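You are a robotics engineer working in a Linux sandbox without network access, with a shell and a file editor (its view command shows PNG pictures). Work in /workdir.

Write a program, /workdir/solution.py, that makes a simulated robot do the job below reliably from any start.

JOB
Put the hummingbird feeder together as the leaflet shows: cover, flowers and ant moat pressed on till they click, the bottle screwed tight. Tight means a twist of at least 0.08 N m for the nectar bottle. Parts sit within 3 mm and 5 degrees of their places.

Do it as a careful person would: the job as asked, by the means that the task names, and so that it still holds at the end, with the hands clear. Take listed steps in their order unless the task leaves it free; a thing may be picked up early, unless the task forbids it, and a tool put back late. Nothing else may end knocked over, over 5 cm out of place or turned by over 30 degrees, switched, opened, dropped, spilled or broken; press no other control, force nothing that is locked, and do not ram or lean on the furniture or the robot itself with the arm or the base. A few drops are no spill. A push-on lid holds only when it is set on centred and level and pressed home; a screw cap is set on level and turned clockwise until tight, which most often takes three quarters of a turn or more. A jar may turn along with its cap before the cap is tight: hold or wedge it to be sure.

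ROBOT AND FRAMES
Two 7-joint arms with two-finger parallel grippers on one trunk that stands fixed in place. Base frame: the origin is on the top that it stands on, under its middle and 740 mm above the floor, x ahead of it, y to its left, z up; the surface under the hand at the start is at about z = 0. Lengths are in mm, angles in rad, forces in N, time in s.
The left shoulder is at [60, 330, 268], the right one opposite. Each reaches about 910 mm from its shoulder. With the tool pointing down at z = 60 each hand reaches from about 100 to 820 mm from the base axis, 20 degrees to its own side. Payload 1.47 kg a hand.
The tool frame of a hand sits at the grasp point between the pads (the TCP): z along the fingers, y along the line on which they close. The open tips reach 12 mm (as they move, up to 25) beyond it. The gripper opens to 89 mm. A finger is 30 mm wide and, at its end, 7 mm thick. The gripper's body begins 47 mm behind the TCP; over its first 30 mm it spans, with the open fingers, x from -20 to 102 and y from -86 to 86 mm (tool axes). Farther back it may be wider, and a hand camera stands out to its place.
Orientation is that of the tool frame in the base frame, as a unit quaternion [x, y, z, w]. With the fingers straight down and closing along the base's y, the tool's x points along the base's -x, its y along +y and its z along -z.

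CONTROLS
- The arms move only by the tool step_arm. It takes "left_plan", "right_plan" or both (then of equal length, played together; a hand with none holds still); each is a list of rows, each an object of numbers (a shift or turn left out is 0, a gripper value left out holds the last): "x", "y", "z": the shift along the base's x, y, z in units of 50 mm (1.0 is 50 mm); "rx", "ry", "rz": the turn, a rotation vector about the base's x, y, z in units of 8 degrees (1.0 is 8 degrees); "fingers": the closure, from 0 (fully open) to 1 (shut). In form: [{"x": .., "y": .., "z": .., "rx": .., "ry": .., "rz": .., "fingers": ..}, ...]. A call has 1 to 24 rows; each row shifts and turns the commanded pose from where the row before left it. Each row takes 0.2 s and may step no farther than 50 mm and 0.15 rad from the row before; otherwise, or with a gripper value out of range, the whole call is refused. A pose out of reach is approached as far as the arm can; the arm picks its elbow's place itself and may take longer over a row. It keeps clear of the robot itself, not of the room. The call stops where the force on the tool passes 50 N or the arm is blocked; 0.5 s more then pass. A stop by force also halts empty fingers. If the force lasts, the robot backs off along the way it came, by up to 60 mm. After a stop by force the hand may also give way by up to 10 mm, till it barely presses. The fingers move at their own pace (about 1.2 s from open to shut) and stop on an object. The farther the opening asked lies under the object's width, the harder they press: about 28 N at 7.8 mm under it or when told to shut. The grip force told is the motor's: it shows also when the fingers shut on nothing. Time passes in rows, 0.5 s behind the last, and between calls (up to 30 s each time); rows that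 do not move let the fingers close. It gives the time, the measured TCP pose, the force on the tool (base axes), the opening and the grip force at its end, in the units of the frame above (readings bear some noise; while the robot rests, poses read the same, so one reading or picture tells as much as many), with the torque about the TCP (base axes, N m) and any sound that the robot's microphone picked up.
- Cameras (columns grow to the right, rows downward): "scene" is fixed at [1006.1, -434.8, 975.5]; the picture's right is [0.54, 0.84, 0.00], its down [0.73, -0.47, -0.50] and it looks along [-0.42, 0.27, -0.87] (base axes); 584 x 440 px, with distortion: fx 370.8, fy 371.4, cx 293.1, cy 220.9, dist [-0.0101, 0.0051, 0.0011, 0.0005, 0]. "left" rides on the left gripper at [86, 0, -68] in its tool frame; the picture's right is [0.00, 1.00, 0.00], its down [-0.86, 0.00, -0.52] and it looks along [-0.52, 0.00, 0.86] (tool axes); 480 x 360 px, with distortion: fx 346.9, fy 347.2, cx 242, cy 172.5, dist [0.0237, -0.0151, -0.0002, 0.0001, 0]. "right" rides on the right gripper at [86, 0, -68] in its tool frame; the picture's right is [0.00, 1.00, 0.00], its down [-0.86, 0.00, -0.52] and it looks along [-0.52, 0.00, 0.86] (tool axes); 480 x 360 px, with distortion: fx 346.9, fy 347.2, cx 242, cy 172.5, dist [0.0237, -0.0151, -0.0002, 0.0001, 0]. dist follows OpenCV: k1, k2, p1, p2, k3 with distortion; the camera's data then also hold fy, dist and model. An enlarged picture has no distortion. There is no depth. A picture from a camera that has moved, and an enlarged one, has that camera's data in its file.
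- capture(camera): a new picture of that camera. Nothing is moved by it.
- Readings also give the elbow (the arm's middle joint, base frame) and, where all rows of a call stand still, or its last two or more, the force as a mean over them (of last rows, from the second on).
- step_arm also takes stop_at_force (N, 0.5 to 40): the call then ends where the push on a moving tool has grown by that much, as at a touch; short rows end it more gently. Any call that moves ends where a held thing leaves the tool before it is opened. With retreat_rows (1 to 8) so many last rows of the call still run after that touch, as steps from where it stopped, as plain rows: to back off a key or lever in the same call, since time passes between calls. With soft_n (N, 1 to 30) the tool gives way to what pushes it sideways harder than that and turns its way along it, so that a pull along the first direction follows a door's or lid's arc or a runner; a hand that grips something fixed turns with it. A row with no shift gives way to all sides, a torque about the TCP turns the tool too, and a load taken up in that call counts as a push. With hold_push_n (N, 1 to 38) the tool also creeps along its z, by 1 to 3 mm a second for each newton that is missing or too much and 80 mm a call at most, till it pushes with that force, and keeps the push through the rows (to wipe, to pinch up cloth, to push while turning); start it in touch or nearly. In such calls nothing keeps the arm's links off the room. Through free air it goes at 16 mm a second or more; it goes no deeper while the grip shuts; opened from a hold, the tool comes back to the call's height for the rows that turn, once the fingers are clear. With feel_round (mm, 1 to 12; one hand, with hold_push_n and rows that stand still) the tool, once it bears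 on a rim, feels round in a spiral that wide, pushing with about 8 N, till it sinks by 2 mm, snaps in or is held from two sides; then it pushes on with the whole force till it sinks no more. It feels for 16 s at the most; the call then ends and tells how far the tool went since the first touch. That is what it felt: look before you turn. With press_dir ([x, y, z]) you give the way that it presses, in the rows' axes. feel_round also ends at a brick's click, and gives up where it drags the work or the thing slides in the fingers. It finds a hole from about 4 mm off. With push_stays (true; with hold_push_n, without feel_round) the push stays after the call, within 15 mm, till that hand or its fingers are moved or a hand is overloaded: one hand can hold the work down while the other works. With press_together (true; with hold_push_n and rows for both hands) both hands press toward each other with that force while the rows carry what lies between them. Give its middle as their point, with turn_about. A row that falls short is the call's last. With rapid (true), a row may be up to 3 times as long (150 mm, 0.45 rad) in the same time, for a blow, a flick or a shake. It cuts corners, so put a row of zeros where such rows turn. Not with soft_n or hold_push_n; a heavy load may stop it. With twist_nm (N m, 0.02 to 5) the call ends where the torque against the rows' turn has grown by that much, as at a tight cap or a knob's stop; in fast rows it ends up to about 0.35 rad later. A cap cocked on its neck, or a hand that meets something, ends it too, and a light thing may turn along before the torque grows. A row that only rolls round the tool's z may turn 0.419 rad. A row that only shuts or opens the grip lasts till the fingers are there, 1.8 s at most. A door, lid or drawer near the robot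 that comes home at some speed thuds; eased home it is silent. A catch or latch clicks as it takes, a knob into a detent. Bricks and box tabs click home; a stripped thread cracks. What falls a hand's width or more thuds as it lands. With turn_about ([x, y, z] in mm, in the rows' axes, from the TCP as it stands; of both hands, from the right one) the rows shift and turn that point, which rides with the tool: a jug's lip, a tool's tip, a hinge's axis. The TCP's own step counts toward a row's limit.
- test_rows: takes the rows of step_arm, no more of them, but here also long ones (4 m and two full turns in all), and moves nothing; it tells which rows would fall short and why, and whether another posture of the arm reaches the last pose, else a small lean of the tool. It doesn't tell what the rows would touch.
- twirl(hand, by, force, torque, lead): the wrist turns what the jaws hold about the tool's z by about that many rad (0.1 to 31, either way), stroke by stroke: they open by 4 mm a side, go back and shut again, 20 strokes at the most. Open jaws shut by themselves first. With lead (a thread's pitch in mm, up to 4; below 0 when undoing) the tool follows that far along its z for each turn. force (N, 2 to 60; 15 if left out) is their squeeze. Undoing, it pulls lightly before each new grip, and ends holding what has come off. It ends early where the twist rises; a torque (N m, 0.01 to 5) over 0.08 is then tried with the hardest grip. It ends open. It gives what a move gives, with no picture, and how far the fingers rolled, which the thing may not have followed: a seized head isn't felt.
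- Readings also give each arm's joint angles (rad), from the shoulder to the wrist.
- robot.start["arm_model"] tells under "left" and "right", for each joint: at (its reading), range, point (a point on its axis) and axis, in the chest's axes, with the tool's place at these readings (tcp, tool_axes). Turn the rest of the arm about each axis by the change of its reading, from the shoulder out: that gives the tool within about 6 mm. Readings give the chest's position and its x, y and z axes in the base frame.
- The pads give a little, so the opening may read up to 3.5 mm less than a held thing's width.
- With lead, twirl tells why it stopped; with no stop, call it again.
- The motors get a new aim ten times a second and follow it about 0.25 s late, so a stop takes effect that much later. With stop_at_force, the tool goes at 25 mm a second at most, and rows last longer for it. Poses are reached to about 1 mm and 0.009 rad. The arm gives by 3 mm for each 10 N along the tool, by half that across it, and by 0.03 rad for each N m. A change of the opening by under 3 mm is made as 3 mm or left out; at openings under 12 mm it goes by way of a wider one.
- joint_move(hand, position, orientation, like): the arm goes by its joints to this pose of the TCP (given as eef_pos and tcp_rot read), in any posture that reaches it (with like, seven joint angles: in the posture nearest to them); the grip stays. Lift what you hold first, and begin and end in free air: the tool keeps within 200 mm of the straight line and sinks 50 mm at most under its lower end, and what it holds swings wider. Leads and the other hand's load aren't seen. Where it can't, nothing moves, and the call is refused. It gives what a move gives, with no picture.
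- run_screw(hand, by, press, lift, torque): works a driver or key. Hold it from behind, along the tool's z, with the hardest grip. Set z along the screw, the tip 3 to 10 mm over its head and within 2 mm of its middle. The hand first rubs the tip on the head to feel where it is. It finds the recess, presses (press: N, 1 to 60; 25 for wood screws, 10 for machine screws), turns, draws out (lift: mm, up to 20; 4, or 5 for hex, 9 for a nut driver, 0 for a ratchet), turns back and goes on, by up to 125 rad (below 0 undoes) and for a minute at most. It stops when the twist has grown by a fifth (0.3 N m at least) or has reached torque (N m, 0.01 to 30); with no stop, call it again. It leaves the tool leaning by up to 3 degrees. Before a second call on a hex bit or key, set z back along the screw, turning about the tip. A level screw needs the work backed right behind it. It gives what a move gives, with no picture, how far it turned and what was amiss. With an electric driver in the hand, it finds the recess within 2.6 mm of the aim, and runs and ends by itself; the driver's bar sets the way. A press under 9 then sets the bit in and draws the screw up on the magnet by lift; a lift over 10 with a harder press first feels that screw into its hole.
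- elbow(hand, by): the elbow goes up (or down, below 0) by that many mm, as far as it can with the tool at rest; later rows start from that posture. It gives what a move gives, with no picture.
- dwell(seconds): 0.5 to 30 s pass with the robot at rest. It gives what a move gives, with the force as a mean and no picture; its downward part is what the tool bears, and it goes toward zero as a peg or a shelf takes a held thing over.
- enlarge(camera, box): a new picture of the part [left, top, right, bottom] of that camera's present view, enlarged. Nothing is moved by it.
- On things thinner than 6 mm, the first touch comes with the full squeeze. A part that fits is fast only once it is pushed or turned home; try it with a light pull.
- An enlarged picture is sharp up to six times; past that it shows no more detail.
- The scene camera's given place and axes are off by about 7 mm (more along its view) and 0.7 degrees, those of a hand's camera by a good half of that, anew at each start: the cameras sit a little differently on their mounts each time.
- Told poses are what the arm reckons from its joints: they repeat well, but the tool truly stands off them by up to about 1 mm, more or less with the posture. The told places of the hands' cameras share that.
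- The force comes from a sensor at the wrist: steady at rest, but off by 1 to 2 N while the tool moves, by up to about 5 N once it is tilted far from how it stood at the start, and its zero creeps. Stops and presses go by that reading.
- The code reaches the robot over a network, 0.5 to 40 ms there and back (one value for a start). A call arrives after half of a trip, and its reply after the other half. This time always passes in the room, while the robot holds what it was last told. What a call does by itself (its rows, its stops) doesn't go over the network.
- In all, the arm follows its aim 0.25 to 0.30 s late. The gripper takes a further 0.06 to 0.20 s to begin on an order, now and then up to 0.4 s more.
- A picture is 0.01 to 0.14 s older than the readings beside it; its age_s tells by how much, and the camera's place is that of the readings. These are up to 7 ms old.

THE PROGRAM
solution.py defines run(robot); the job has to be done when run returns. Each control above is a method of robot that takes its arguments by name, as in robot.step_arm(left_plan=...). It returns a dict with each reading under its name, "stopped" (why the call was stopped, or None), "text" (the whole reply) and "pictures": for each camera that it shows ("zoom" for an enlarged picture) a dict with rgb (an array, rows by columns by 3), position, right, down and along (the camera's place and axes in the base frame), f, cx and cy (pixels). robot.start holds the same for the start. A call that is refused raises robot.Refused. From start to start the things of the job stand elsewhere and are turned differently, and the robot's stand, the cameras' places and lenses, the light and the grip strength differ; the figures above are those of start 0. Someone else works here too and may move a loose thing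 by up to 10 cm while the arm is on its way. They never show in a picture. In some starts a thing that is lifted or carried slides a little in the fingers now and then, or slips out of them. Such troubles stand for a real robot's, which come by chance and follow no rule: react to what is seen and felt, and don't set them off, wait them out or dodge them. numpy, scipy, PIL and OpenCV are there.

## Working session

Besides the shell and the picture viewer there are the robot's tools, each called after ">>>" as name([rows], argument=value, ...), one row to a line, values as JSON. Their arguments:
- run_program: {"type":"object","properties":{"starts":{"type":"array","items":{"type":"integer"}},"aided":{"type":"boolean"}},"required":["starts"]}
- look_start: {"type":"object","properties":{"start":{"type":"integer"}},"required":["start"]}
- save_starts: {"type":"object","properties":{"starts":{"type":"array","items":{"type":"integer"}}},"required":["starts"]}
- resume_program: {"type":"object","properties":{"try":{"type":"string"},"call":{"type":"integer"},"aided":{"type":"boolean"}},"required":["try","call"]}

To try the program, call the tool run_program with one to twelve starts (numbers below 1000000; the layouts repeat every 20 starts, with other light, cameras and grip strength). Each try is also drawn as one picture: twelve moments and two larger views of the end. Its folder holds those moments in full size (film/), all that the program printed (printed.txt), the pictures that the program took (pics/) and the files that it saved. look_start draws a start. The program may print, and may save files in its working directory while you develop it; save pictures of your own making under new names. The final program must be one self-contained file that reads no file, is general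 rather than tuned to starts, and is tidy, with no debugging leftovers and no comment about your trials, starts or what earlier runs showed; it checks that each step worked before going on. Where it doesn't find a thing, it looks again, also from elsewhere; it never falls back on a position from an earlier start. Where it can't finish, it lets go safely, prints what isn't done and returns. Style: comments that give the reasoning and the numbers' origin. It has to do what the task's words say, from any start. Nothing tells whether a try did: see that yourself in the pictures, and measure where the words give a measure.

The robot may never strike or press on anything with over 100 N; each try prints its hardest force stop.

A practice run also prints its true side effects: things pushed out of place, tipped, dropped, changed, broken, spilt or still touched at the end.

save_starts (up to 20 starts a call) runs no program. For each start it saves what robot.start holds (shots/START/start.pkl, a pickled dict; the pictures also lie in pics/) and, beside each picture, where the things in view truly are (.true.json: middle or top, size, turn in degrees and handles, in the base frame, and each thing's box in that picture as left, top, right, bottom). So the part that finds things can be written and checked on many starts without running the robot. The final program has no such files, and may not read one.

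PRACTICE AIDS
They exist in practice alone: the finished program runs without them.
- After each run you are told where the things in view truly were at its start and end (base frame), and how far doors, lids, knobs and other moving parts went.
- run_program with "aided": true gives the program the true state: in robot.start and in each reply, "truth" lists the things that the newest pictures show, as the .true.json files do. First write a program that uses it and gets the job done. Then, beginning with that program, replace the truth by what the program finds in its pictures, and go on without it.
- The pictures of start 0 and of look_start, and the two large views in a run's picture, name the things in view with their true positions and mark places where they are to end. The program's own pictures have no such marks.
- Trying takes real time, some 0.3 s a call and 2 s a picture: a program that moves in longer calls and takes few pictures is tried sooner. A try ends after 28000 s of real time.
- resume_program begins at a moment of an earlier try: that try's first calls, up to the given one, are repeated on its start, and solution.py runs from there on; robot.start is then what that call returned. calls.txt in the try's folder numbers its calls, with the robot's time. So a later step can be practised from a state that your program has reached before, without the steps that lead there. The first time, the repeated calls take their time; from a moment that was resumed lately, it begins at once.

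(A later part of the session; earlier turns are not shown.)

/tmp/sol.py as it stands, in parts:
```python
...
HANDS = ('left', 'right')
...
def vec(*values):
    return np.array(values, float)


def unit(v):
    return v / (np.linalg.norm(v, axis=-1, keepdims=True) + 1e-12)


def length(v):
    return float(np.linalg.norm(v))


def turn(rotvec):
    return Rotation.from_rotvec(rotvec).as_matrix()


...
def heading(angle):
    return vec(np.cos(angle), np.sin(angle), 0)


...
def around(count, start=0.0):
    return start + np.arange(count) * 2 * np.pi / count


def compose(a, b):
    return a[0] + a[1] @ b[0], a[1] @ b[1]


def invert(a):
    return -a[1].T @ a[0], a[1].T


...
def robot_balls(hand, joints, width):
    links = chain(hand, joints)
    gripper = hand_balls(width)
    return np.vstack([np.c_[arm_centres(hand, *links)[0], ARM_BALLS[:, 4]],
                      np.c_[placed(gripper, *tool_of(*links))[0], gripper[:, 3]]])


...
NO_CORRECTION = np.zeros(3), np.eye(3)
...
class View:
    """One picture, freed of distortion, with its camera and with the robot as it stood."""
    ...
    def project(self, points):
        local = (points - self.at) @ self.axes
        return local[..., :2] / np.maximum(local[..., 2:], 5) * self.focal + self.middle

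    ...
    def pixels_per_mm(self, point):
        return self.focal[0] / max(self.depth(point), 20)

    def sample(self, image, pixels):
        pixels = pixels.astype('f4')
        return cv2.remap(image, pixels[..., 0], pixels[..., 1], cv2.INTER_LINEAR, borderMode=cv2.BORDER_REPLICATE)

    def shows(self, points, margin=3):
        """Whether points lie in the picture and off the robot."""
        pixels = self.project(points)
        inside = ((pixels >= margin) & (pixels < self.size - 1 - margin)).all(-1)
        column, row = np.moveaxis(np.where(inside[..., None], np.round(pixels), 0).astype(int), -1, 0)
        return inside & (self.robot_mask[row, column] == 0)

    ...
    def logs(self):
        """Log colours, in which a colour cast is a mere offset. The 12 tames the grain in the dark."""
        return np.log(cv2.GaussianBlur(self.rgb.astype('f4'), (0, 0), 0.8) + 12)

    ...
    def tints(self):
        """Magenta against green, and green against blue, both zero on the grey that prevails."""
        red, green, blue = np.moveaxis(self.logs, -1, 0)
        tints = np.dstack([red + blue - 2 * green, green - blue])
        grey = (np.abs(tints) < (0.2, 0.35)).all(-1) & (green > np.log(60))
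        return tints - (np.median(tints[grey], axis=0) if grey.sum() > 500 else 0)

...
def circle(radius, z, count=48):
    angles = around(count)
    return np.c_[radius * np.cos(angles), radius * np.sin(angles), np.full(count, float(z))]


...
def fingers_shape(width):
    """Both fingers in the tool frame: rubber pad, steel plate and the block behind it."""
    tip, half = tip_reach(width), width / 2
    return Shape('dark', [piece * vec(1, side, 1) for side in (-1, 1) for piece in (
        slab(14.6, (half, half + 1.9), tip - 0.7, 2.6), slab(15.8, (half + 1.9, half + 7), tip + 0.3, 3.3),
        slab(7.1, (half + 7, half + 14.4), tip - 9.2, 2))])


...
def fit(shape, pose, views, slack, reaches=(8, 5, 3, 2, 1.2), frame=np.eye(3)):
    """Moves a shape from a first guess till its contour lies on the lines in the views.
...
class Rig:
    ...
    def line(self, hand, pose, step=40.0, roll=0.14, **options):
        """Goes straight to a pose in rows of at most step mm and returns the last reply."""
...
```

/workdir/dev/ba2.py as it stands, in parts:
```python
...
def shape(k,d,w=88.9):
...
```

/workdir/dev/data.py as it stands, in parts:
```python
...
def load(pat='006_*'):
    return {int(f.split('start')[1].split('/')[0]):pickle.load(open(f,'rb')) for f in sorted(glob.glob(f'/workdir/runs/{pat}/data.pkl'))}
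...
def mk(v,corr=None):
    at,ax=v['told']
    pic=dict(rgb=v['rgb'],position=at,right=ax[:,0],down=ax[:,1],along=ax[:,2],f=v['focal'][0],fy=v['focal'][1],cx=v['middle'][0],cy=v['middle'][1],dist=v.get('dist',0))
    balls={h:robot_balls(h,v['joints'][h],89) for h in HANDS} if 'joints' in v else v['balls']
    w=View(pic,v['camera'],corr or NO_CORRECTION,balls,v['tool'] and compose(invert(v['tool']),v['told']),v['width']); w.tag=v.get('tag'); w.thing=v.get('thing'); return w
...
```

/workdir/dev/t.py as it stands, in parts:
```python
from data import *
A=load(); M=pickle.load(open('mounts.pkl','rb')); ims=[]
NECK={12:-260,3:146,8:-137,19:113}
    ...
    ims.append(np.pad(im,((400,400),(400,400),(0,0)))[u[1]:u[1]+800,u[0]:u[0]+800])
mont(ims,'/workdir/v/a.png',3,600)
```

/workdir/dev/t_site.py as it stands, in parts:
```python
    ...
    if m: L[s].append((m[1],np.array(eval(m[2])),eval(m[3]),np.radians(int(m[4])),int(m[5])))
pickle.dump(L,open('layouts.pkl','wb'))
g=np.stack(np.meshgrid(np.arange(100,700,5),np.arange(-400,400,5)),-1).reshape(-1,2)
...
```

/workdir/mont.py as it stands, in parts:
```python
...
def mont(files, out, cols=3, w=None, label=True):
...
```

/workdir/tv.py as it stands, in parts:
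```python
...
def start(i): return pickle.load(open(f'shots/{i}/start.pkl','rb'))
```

View /workdir/v/sv0.png

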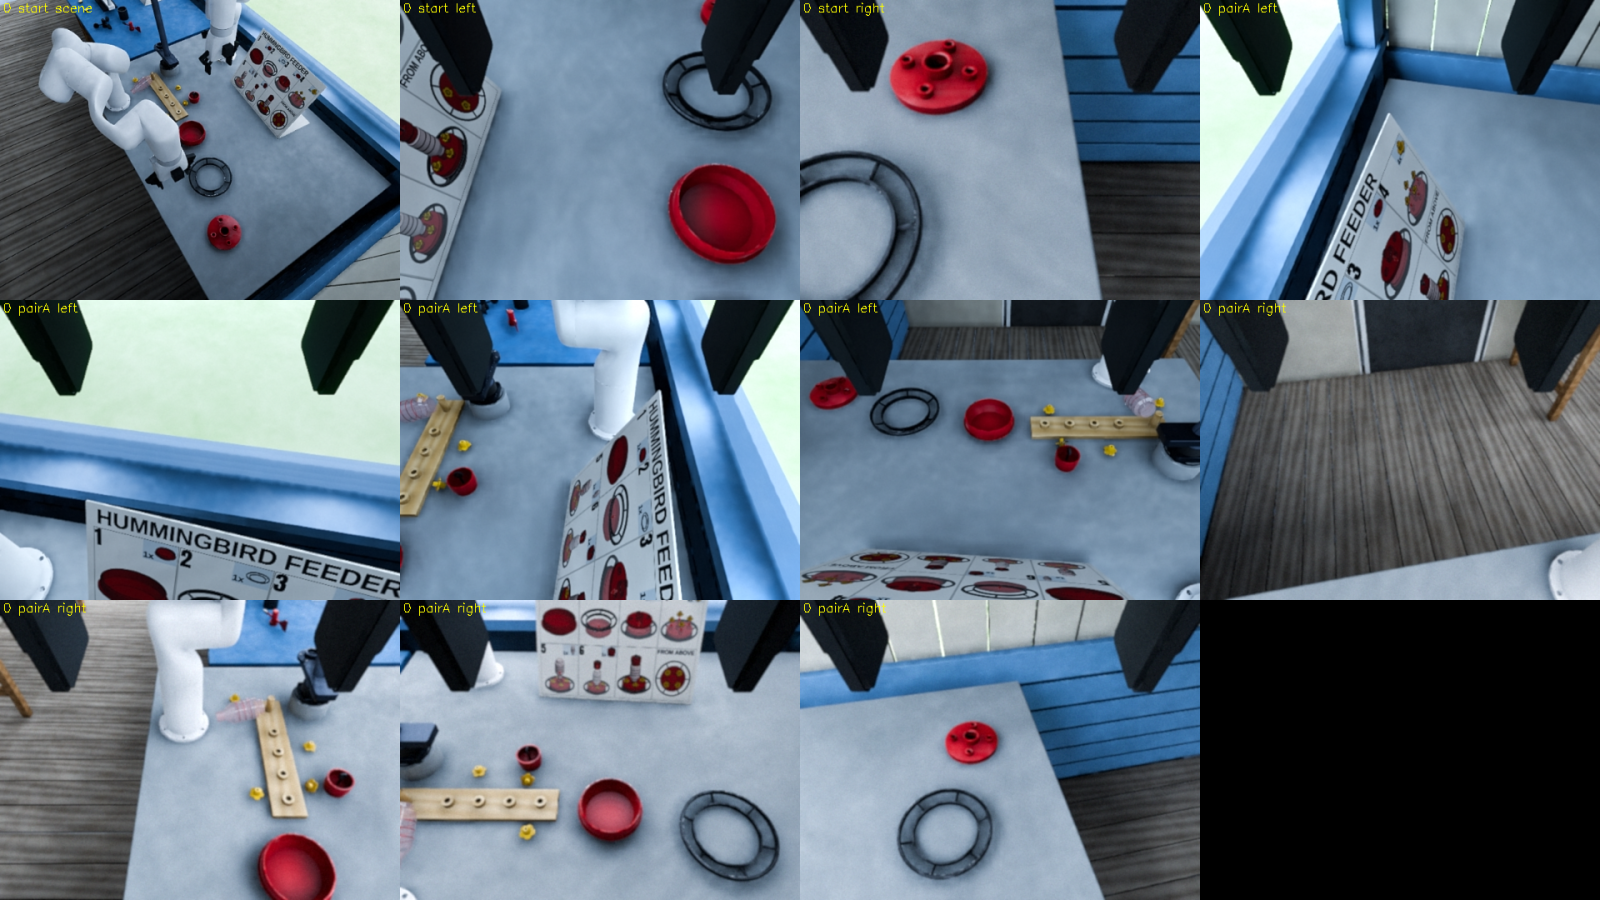

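View /workdir/v/all.png

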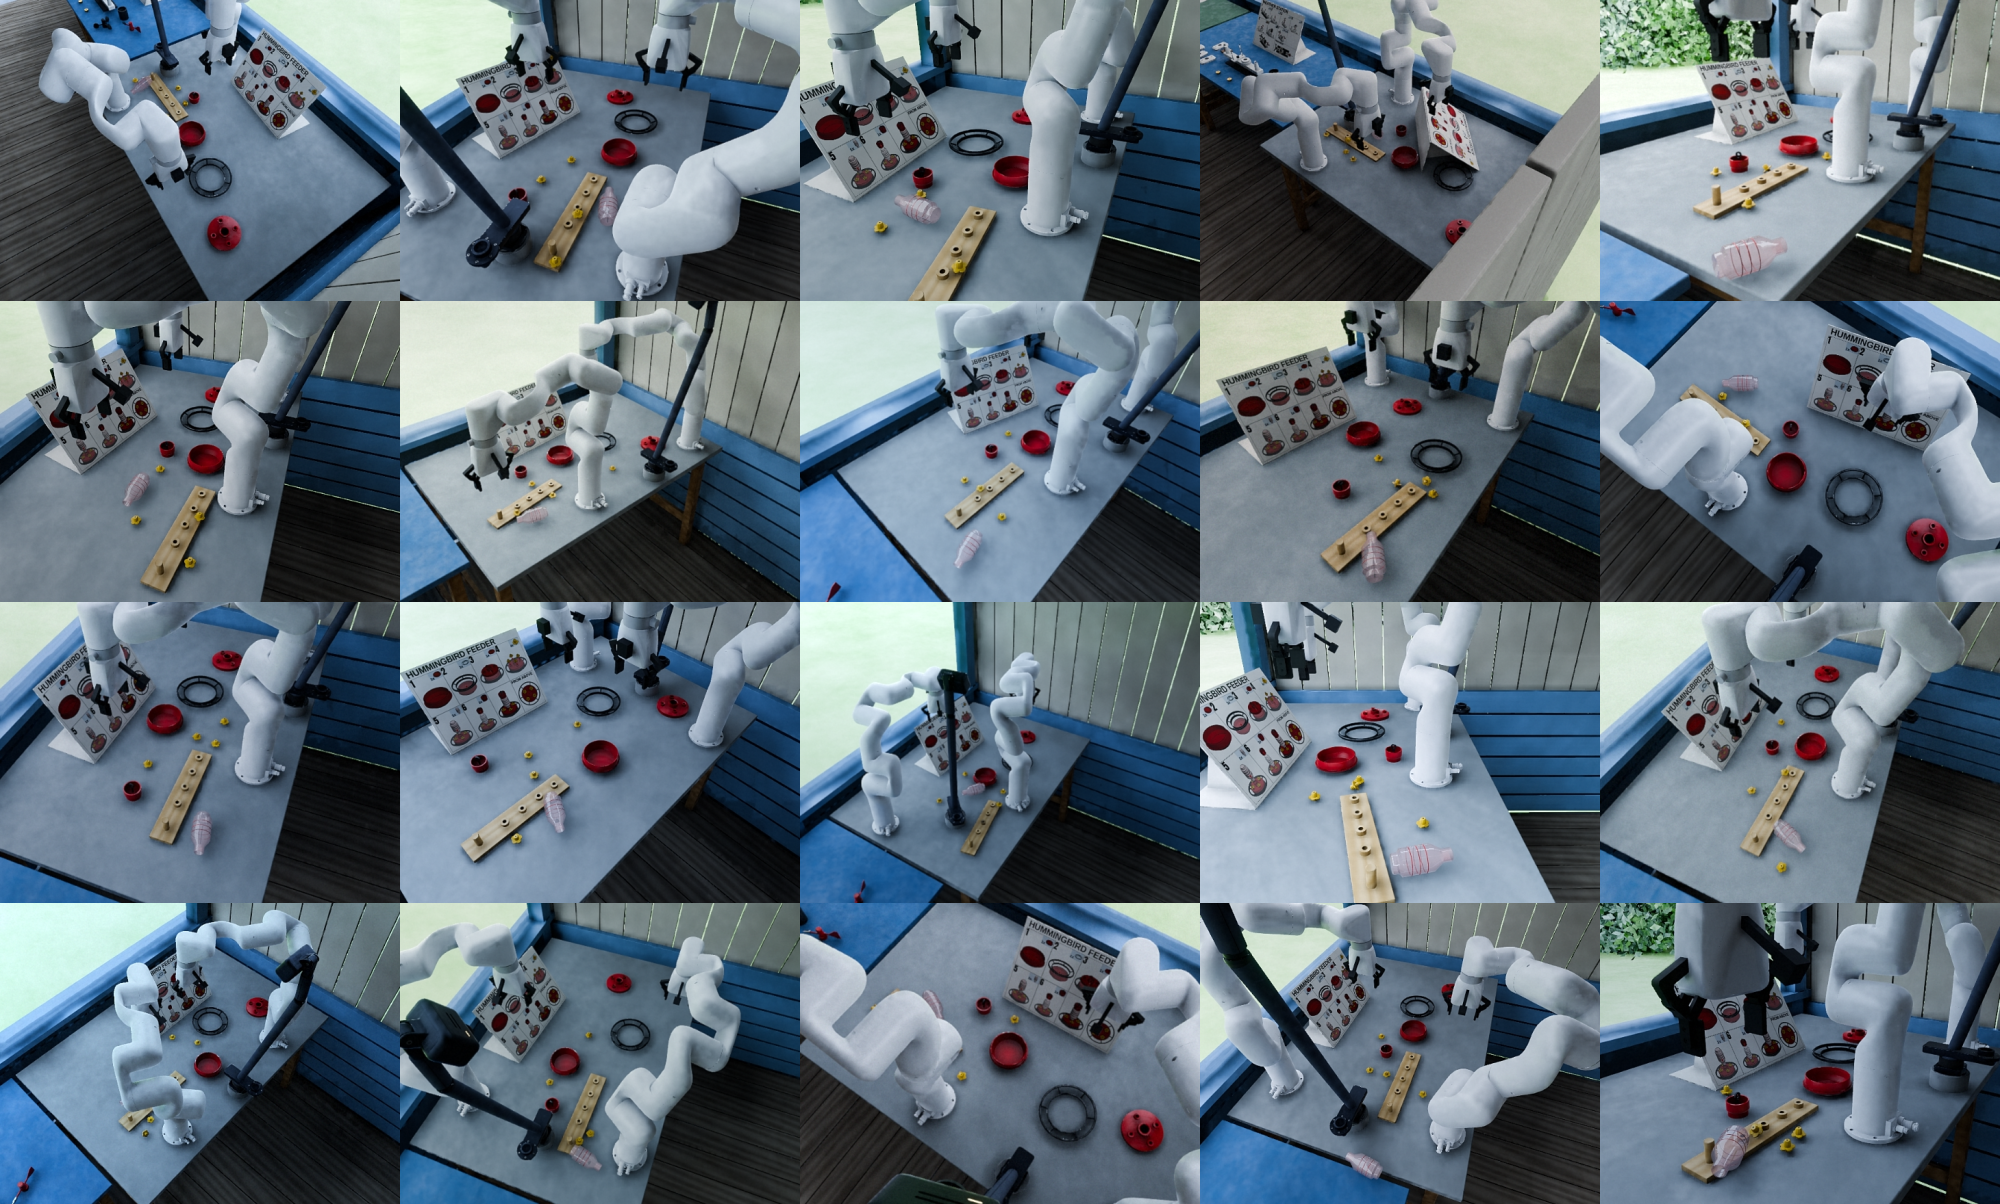

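```bash
cd /workdir; sed -n 1,60p exp/e3.py | cut -c1-260 | grep -n "pair\|540\|reach" | head -20; cat > src/36_find.py <<'E'


# ---------------------------------------------------------------- finding things on the table

REACHED = (-330, -930), (1030, 930)  # the corners of all that the arms can get at
CELL = 20.0
TALL = 75.0  # no part stands this high on the table


def stereo_points(first, second):
    """Points in the room from two views side by side, wherever both show the same marking."""
    right = unit(second.at - first.at)
    along = unit(first.axes[:, 2] - first.axes[:, 2] @ right * right)
    span, focal = 96, first.focal[0]  # 96 px of disparity reach as near as 220 mm
    columns, rows = np.meshgrid(np.arange(-span, first.size[0]), np.arange(first.size[1]))
    rays = (along + (columns[..., None] - first.middle[0]) / focal * right
            + (rows[..., None] - first.middle[1]) / focal * np.cross(along, right))
    greys = [view.sample(view.logs.mean(-1), view.project(view.at + 500 * rays)) for view in (first, second)]
    matcher = cv2.StereoSGBM_create(0, span, 7, 200, 1200, 1, 0, 15, 80, 1)
    shift = matcher.compute(*(np.clip((grey - 2.4) * 80, 0, 255).astype('u1') for grey in greys)) / 16
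    slopes = [cv2.Sobel(grey, cv2.CV_32F, 1, 0) / 8 for grey in
              (greys[0], first.sample(greys[1], np.dstack([columns + span - shift, rows])))]
    both, one, two = (cv2.blur(a * b, (7, 7)) for a, b in (slopes, slopes[:1] * 2, slopes[1:] * 2))
    good = (shift > 5) & (np.abs(slopes[0]) > 0.03) & (both > 0.9 * np.sqrt(np.abs(one * two)))
    points = first.at + rays[good] * focal * length(second.at - first.at) / shift[good, None]
    return points[first.shows(points, 6) & second.shows(points, 6)]


def tall_columns(points):
    """Columns (x, y, radius, top) over the cells that hold enough points to be no chance match."""
    points = points[(points[:, 2] > TALL) & ((points[:, :2] > REACHED[0]) & (points[:, :2] < REACHED[1])).all(1)]
    cells, which = np.unique(np.round(points[:, :2] / CELL), axis=0, return_inverse=True)
    heights = [np.sort(points[which.ravel() == i, 2]) for i in range(len(cells))]
    return np.array([(*cell * CELL, CELL, tops[-4] + 10) for cell, tops in zip(cells, heights)
                     if len(tops) >= 12]).reshape(-1, 4)
E
cd dev; cat > t_st.py <<'E'
from data import *
import time
A=load(); L=pickle.load(open('layouts.pkl','rb')); M=pickle.load(open('mounts.pkl','rb')); ims=[]
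for s,D in A.items():
    V=[mk(v) for v in D['views'] if v['tag'] in('pairA','pairB')]; t=time.time()
    P=np.vstack([stereo_points(a,b) for a,b in zip(V[::2],V[1::2])]); C=tall_columns(P); print(s,len(P),len(C),time.time()-t)
    k=.35; im=np.full((int(1400*k),int(1900*k),3),255,'u1'); px=lambda p:(int((950-p[1])*k),int((1050-p[0])*k))
    for p in P[(P[:,2]>-40)&(P[:,2]<75)][::3]: cv2.circle(im,px(p),0,(170,170,170))
    for c in C: cv2.circle(im,px(c),3,tuple(map(int,cv2.applyColorMap(np.uint8([[min(255,c[3]/450*255)]]),cv2.COLORMAP_JET)[0,0])),-1)
    for n,c,sz,y,t in L[s%20]:
        b=cv2.boxPoints(((c[0],c[1]),(sz[0],sz[1]),np.degrees(y))); cv2.polylines(im,[np.array([px(p) for p in b])],True,(0,0,0))
    for p in((60,330),(60,-330),(0,0)): cv2.circle(im,px(p),int(60*k),(255,0,255))
    cv2.putText(im,str(s),(5,20),0,.7,0); ims.append(im)
mont(ims,'/workdir/v/a.png',3,665)
E
python3 t_st.py
```

```text
21:            todo=[(vec(x,y*s,540),np.radians(a*s)) for x,y,a in ((400,250,12),(370,250,100),(590,260,180),(380,400,-90))]
27:                try: i=rig.reach(h,ways,np.tile([0,0,.6,.6,.6,.6],len(todo)))
29:                keep(rig.capture(h),'pairA'); rig.line(h,ways[i][1]); r=robot.capture(camera=h); rig.now['truth']=r['truth']; note(); keep(rig.view_of(h,r['pictures'][h]),'pairB')
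34:            rig.reach(h,[[(vec(380,330*s,400),turn(Z*y)@DOWN)] for y in around(8)])
54:                    try: i=rig.reach(h,ways,np.array([abs(e-1.03)*2 for a,e in opts]),least_gap=12)
60:            rig.reach(h,[[(vec(380,330*outward(h),400),turn(Z*y)@DOWN)] for y in around(8)])
0 153215 331 0.9532637596130371Traceback (most recent call last):
  File "/workdir/dev/t_st.py", line 11, in <module>
    b=cv2.boxPoints(((c[0],c[1]),(sz[0],sz[1]),np.degrees(y))); cv2.polylines(im,[np.array([px(p) for p in b])],True,(0,0,0))
cv2.error: OpenCV(4.12.0) :-1: error: (-5:Bad argument) in function 'boxPoints'
> Overload resolution failed:
>  - Can't parse ''box' center point'. Sequence item with index 0 has a wrong type
>  - Can't parse ''box' center point'. Sequence item with index 0 has a wrong type
```

View /workdir/v/a.png

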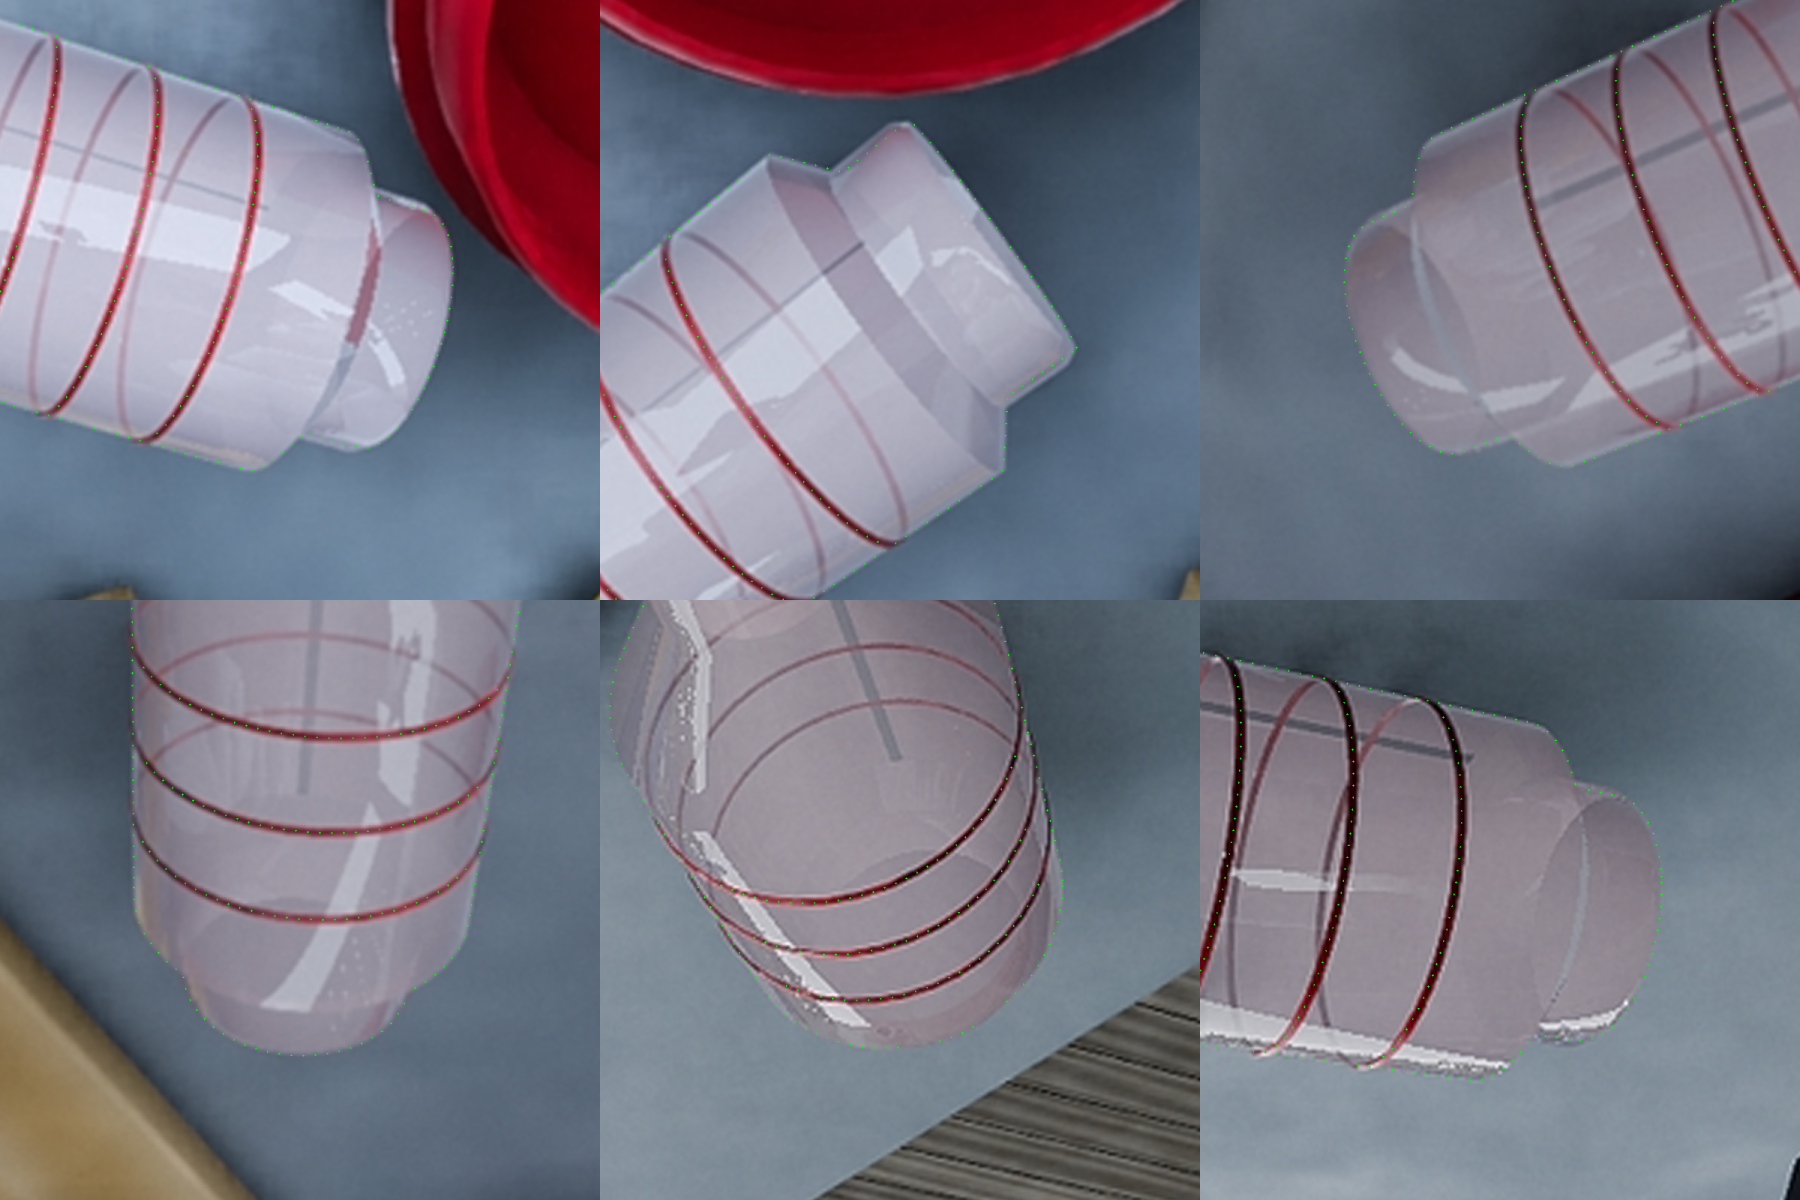

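```bash
cd /workdir/dev; sed -i 's/b=cv2.boxPoints(((c\[0\],c\[1\]),(sz\[0\],sz\[1\]),np.degrees(y)))/b=cv2.boxPoints(((float(c[0]),float(c[1])),(float(sz[0]),float(sz[1])),float(np.degrees(y))))/' t_st.py; python3 t_st.py && echo ok
```

```text
0 153215 331 0.8104190826416016
12 119340 370 0.7323532104492188
16 155931 372 0.7227003574371338
19 110675 213 0.7053155899047852
3 153845 402 0.7239644527435303
8 150077 423 0.7361137866973877
ok
```

View /workdir/v/a.png

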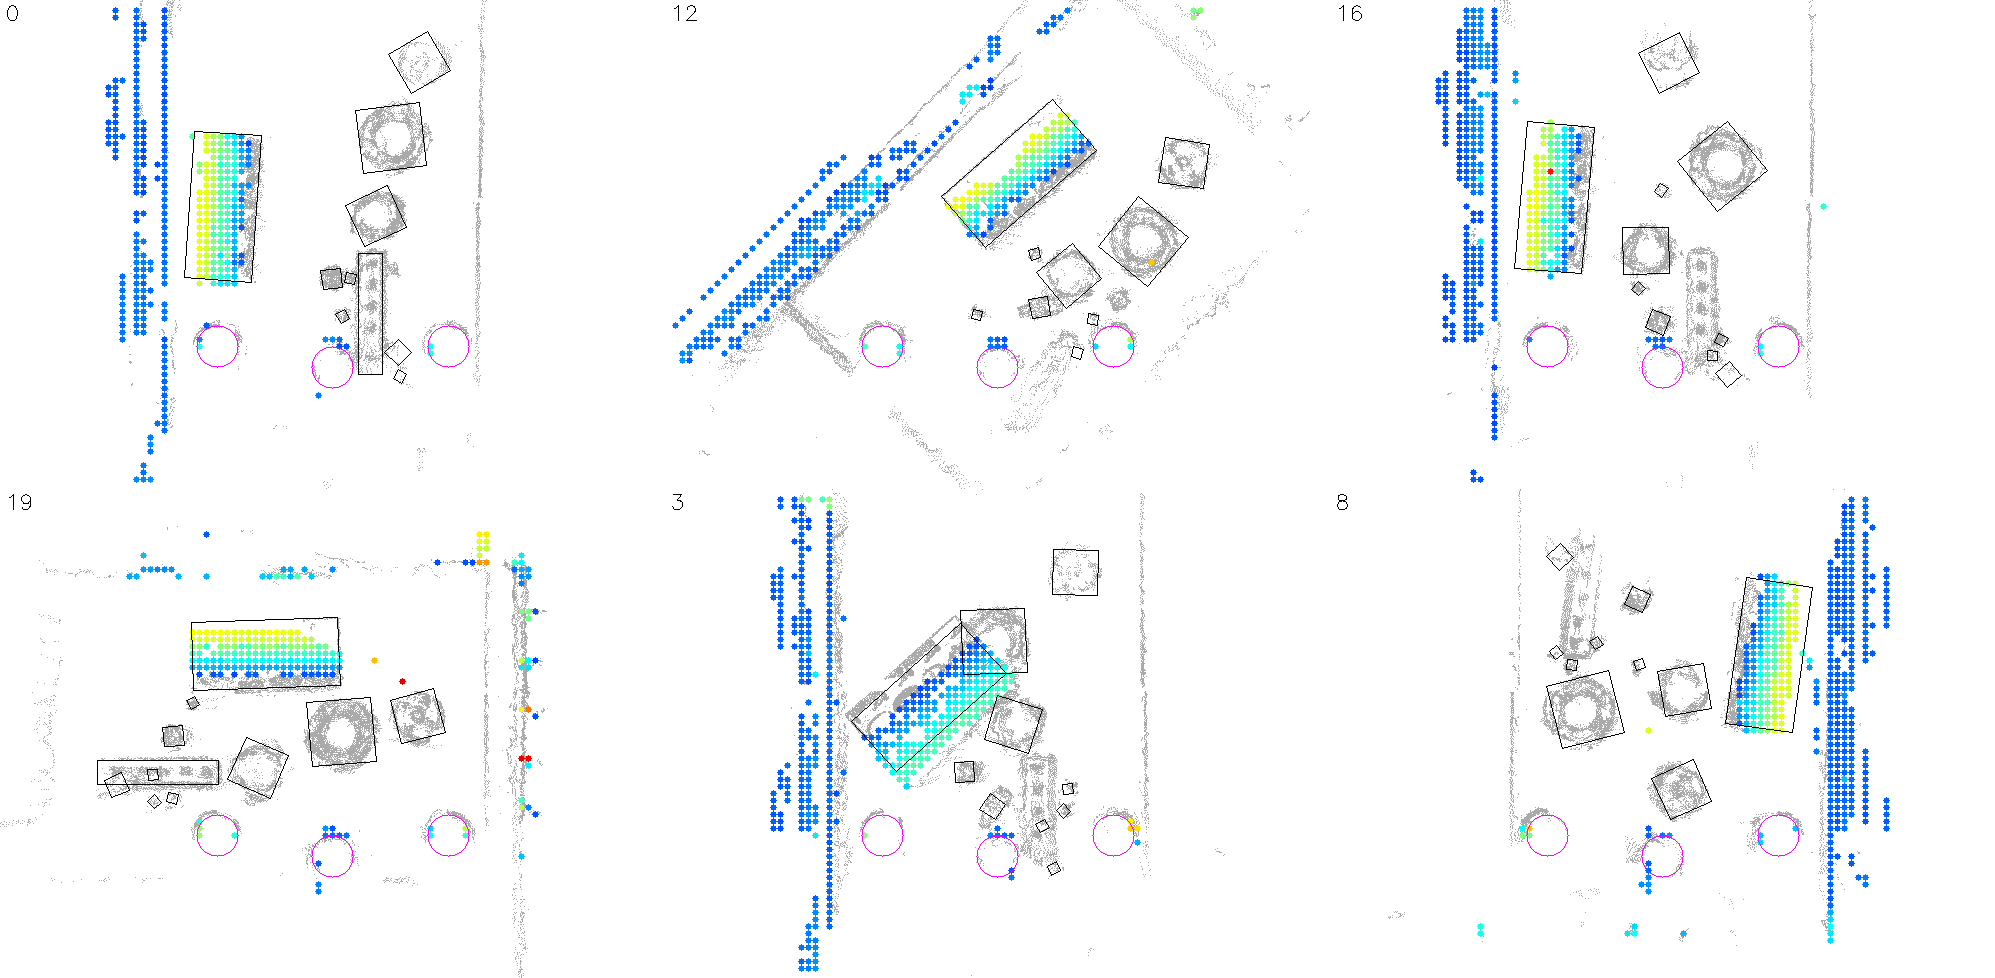

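```bash
cd /workdir/dev; cat > t_col.py <<'E'
from data import *
A=load(); L=pickle.load(open('layouts.pkl','rb'))
St={s:pickle.load(open(f'/workdir/shots/{s}/start.pkl','rb')) for s in range(20)}
from collections import defaultdict
R=defaultdict(list)
def add(v,s):
    for n,c,sz,y,t in L[s%20]:
        c=np.array(c,float)
        if 'leaflet' in n or 'ring' in n: continue
        off=[c] if 'flower' in n else [c+heading(y)*d for d in (-140,-100,100,140)] if 'board' in n else [c+heading(a)*(sz[0]*.3) for a in around(6)]
        if 'board' in n: off=[o*(1,1,0)+12*Z+heading(y+np.pi/2)*22 for o in off]
        P=np.array(off); ok=v.shows(P,6)
        if not ok.all(): continue
        u=v.project(P)[None]; r,g,b=np.median(v.sample(v.logs,u)[0],0)-np.median(v.logs.reshape(-1,3),0)*0; tn=np.median(v.sample(v.tints,u)[0],0)
        if 'flower' in n:
            x,y=np.round(u[0,0]).astype(int); k=int(10*v.pixels_per_mm(c))+1; w=v.tints[max(0,y-k):y+k+1,max(0,x-k):x+k+1].reshape(-1,2); tn=w[np.argsort(w[:,1])[int(len(w)*.8)]]
        R[n,v.camera=='scene'].append(tn)
for s,D in A.items():
    for v in D['views']:
        if v['tag']=='pairA': add(mk(v),s)
for s in St:
    r=St[s]; add(View(r['pictures']['scene'],'scene',NO_CORRECTION,{h:robot_balls(h,np.array(r[h+'_joint angles']),89) for h in HANDS}),s)
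for k in sorted(R): a=np.array(R[k]); print(k,len(a),'magenta',np.percentile(a[:,0],[3,15,50,85,97]),'yellow',np.percentile(a[:,1],[3,15,50,85,97]))
ims=[]
for s in (0,19,12):
    for v in [v for v in A[s]['views'] if v['tag']=='pairA'][2:4]+[v for v in A[s]['views'] if v['tag']=='pairA'][5:7]:
        w=mk(v); t=w.tints; ims.append(np.clip(np.dstack([128-t[...,1]*100,128+t[...,1]*100-t[...,0]*0,128+t[...,0]*300]),0,255).astype('u1'))
mont(ims,'/workdir/v/a.png',4,400)
E
python3 t_col.py
```

```text
('ant moat', False) 19 magenta [0.22 0.76 1.46 1.7  1.87] yellow [-0.14 -0.12 -0.06 -0.    0.05]
('ant moat', True) 18 magenta [0.18 0.5  0.78 1.25 1.62] yellow [-0.15 -0.08 -0.05 -0.03 -0.02]
('ar bottle', False) 16 magenta [0.08 0.12 0.16 0.2  0.22] yellow [-0.02 -0.01  0.02  0.04  0.05]
('ar bottle', True) 18 magenta [0.08 0.11 0.15 0.19 0.24] yellow [-0.09 -0.03 -0.    0.01  0.05]
('der basin', False) 18 magenta [0.62 1.03 1.9  2.66 2.97] yellow [-0.57 -0.48 -0.16 -0.09  0.02]
('der basin', True) 20 magenta [1.07 1.24 1.74 2.29 2.47] yellow [-0.45 -0.37 -0.22 -0.11 -0.07]
('der cover', False) 14 magenta [1.53 1.88 2.47 2.87 3.01] yellow [-0.66 -0.52 -0.37 -0.15 -0.13]
('der cover', True) 12 magenta [0.78 1.44 1.62 2.09 2.43] yellow [-0.42 -0.34 -0.19 -0.11 -0.07]
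('ic flower', False) 70 magenta [-2.01 -1.84 -1.54 -0.76 -0.59] yellow [0.86 1.   1.85 2.16 2.33]
('ic flower', True) 74 magenta [-1.6  -1.06 -0.61 -0.01  0.04] yellow [-0.12  0.01  0.86  1.31  1.91]
('ing board', False) 7 magenta [-0.17 -0.16 -0.09 -0.06 -0.06] yellow [0.22 0.23 0.31 0.45 0.46]
('ing board', True) 12 magenta [-0.12 -0.12 -0.06 -0.    0.01] yellow [0.02 0.08 0.23 0.35 0.36]
```

View /workdir/v/a.png

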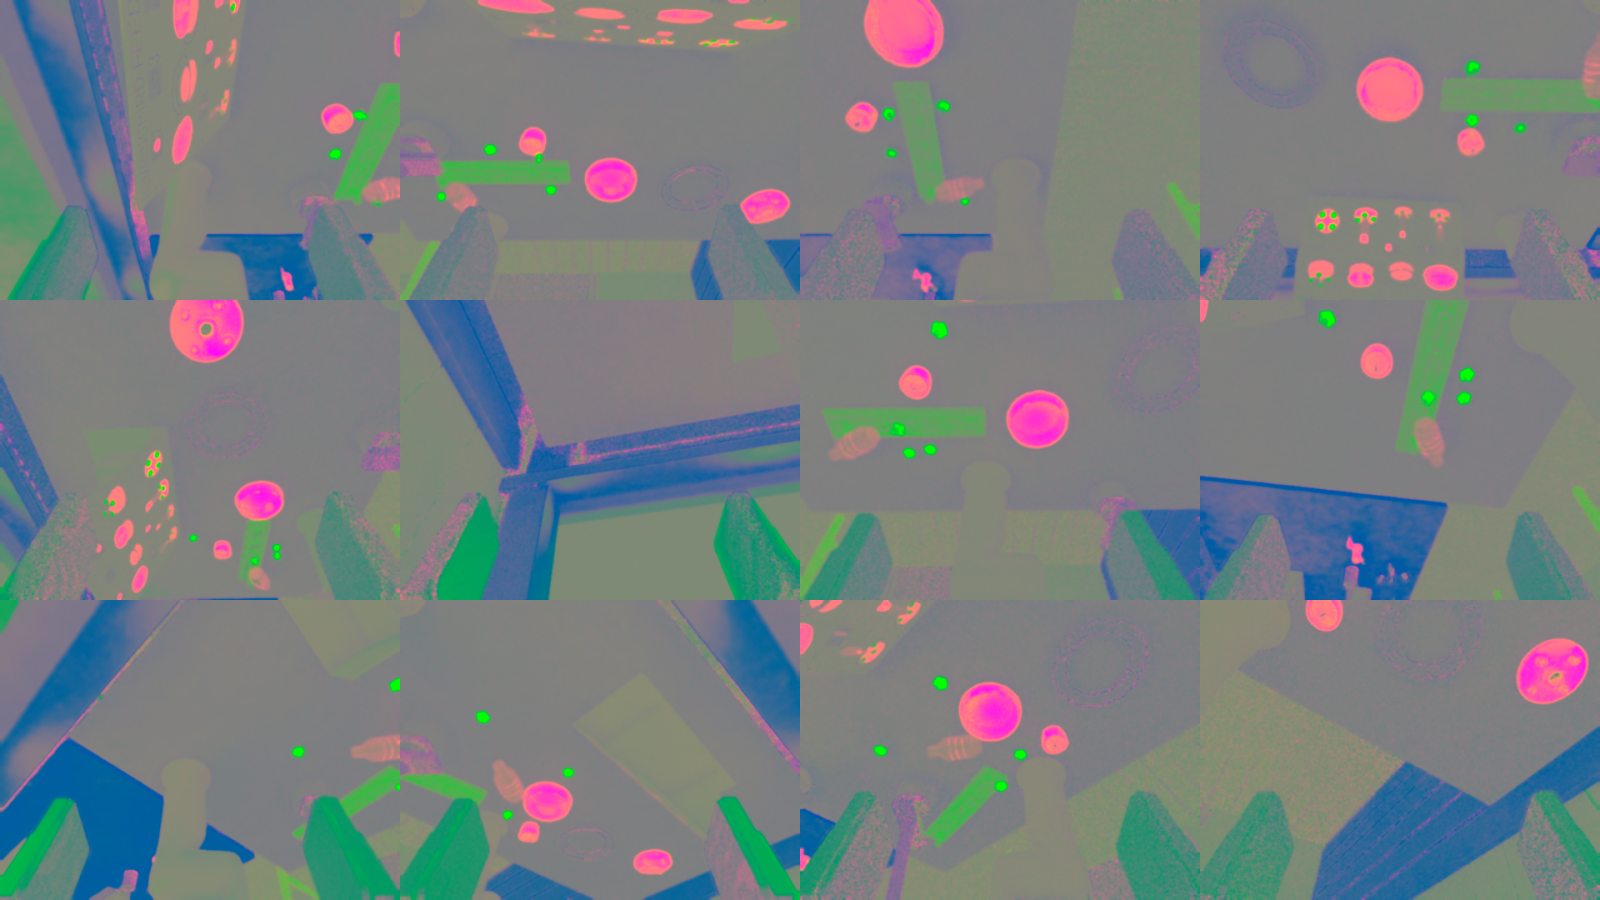

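```bash
cd /workdir; cat > dev/t_bd.py <<'E'
from data import *
A=load(); ims=[]
for s,D in A.items():
    T={}
    for v in D['views']:
        if v['tag'] in('wide','close'): T.setdefault(v['tag'],[]).append(v)
    print(s,{k:len(x) for k,x in T.items()},[ (t['name'],t['centre'],t['size'],t['yaw']) for t in (D['truth'].values() if isinstance(D['truth'],dict) else D['truth']) if 'board' in t['name']][:1], list(T['wide'][0].keys()))
# ortho picture of the board from wide views
M=pickle.load(open('mounts.pkl','rb')); L=pickle.load(open('layouts.pkl','rb'))
for s in (0,19):
    n,c,sz,y,t=[x for x in L[s] if 'board' in x[0]][0]; c=np.array(c,float); print(c,sz,np.degrees(y))
    for v in [v for v in A[s]['views'] if v['tag']=='wide']:
        m=M[s,v['camera']]; w=mk(v)
        if length(w.at[:2]-c[:2])>260: continue
        for h in (12,):
            U,V=np.meshgrid(np.arange(-200,200,.5),np.arange(-60,60,.5)); P=c*(1,1,0)+U[...,None]*heading(y)+V[...,None]*heading(y+np.pi/2)+h*Z
            if w.shows(P).mean()>.6:
                im=w.sample(w.rgb,w.project(P))[:,:,::-1].copy()
                for u in range(-200,201,50): cv2.line(im,(400+2*u,0),(400+2*u,20),(0,0,255))
                ims.append(im)
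mont(ims[:8],'/workdir/v/a.png',2,800)
E
cd dev; python3 t_bd.py | cut -c1-330
```

```text
0 {'wide': 8, 'close': 16} [('drying board', [153.0, -109.0, 28.0], [345.0, 70.0, 55.0], 0.0)] ['rgb', 'camera', 'balls', 'tool', 'width', 'told', 'at', 'axes', 'focal', 'middle', 'dist', 'tag', 'joints', 'thing']
12 {'wide': 10, 'close': 19} [] ['rgb', 'camera', 'balls', 'tool', 'width', 'told', 'at', 'axes', 'focal', 'middle', 'dist', 'tag', 'joints', 'thing']
16 {'wide': 9, 'close': 18} [] ['rgb', 'camera', 'balls', 'tool', 'width', 'told', 'at', 'axes', 'focal', 'middle', 'dist', 'tag', 'joints', 'thing']
19 {'wide': 10, 'close': 20} [('drying board', [240.0, 498.0, 28.0], [345.0, 70.0, 55.0], -90.0)] ['rgb', 'camera', 'balls', 'tool', 'width', 'told', 'at', 'axes', 'focal', 'middle', 'dist', 'tag', 'joints', 'thing']
3 {'wide': 9, 'close': 17} [] ['rgb', 'camera', 'balls', 'tool', 'width', 'told', 'at', 'axes', 'focal', 'middle', 'dist', 'tag', 'joints', 'thing']
8 {'wide': 10, 'close': 20} [] ['rgb', 'camera', 'balls', 'tool', 'width', 'told', 'at', 'axes', 'focal', 'middle', 'dist', 'tag', 'joints', 'thing']
[ 153. -109.   28.] [345, 70, 55] 0.0
[240. 498.  28.] [345, 70, 55] -90.0
```

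View /workdir/v/a.png

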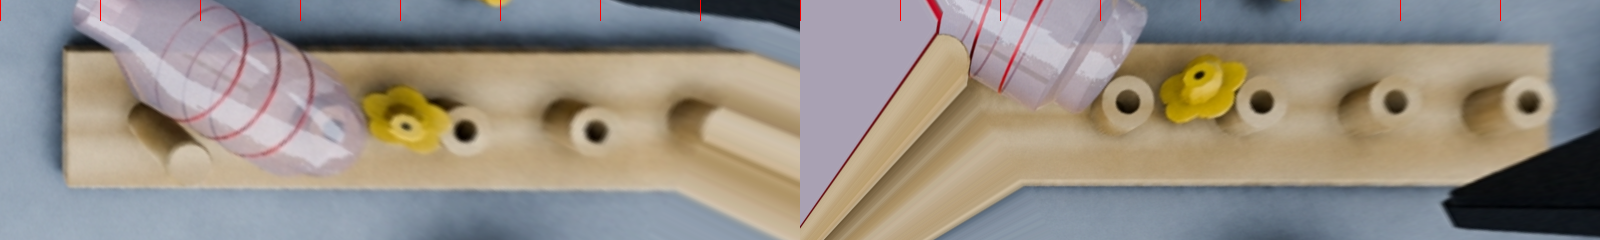

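```bash
cd /workdir; cat >> dev/data.py <<'E'
def corrections(D):
    C={'scene':NO_CORRECTION}
    for h in HANDS:
        F=[mk(v) for v in D['views'] if v['tag']=='finger' and v['camera']==h]
        for w in F: w.robot_mask=np.zeros(w.rgb.shape[:2],'u1')
        pose,sc=fit(fingers_shape(F[0].width),F[0].tool,F,(4,4,4,.005,.005,.005),(7,6,4,3,2,1,.6),F[0].tool[1])
        C[h]=compose(compose(invert(F[0].told),F[0].tool),compose(invert(pose),F[0].told))
    return C
E
cat > dev/t_bd.py <<'E'
from data import *
A=load(); L=pickle.load(open('layouts.pkl','rb'))
for s in (0,19):
    C=corrections(A[s]); n,c,sz,y,t=[x for x in L[s] if 'board' in x[0]][0]; c=np.array(c,float)*(1,1,0); R=turn(Z*y)
    V=[mk(v,C[v['camera']]) for v in A[s]['views'] if v['tag'] in('wide','pairA','pairB')]
    for x0 in (-40,20,80,140):
        G=np.stack(np.meshgrid(np.arange(x0-12,x0+12,.5),np.arange(-6,6,.5),np.arange(16,36,.5),indexing='ij'),-1).reshape(-1,3); P=c+G@R.T; tot=0;n=0
        for w in V:
            if w.shows(P).all(): tot=tot+w.sample(cv2.GaussianBlur(w.logs[...,0],(0,0),3*w.pixels_per_mm(P[0])),w.project(P).reshape(48,-1,2)).ravel(); n+=1
        print(s,n,G[np.argmin(tot)])
    ims=[]
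    for w in V:
        P=c+R@vec(-125,0,30)
        if w.shows(P[None],30).all():
            im=cv2.resize(w.rgb[:,:,::-1],None,fx=5,fy=5,interpolation=cv2.INTER_CUBIC)
            for q in np.vstack([circle(10,12,12)+(-125,0,0),circle(10,55,12)+(-125,0,0),circle(12,12,12)+(-40,0,0),circle(12,26,12)+(-40,0,0)]): cv2.circle(im,tuple((w.project(c+R@q)*5+2).astype(int).tolist()),1,(0,0,255),-1)
            u=(w.project(c+R@vec(-85,0,25))*5).astype(int); k=int(70*5*w.pixels_per_mm(P)); crop=im[max(0,u[1]-k):u[1]+k,max(0,u[0]-k):u[0]+k]; ims.append(cv2.resize(crop,(400,400)))
    if s==0: I=ims[:4]
mont(I+ims[:4],'/workdir/v/a.png',4,400)
E
cd dev; python3 t_bd.py
```

```text
0 8 [-45.   1.  20.]
0 9 [16.5  0.5 21. ]
0 11 [77.5  0.  20. ]
0 10 [139.5   0.   20. ]
19 10 [-46.   1.  22.]
19 11 [15.   0.5 22.5]
19 11 [77.5  0.5 22. ]
19 9 [143.5   4.5  35.5]
```

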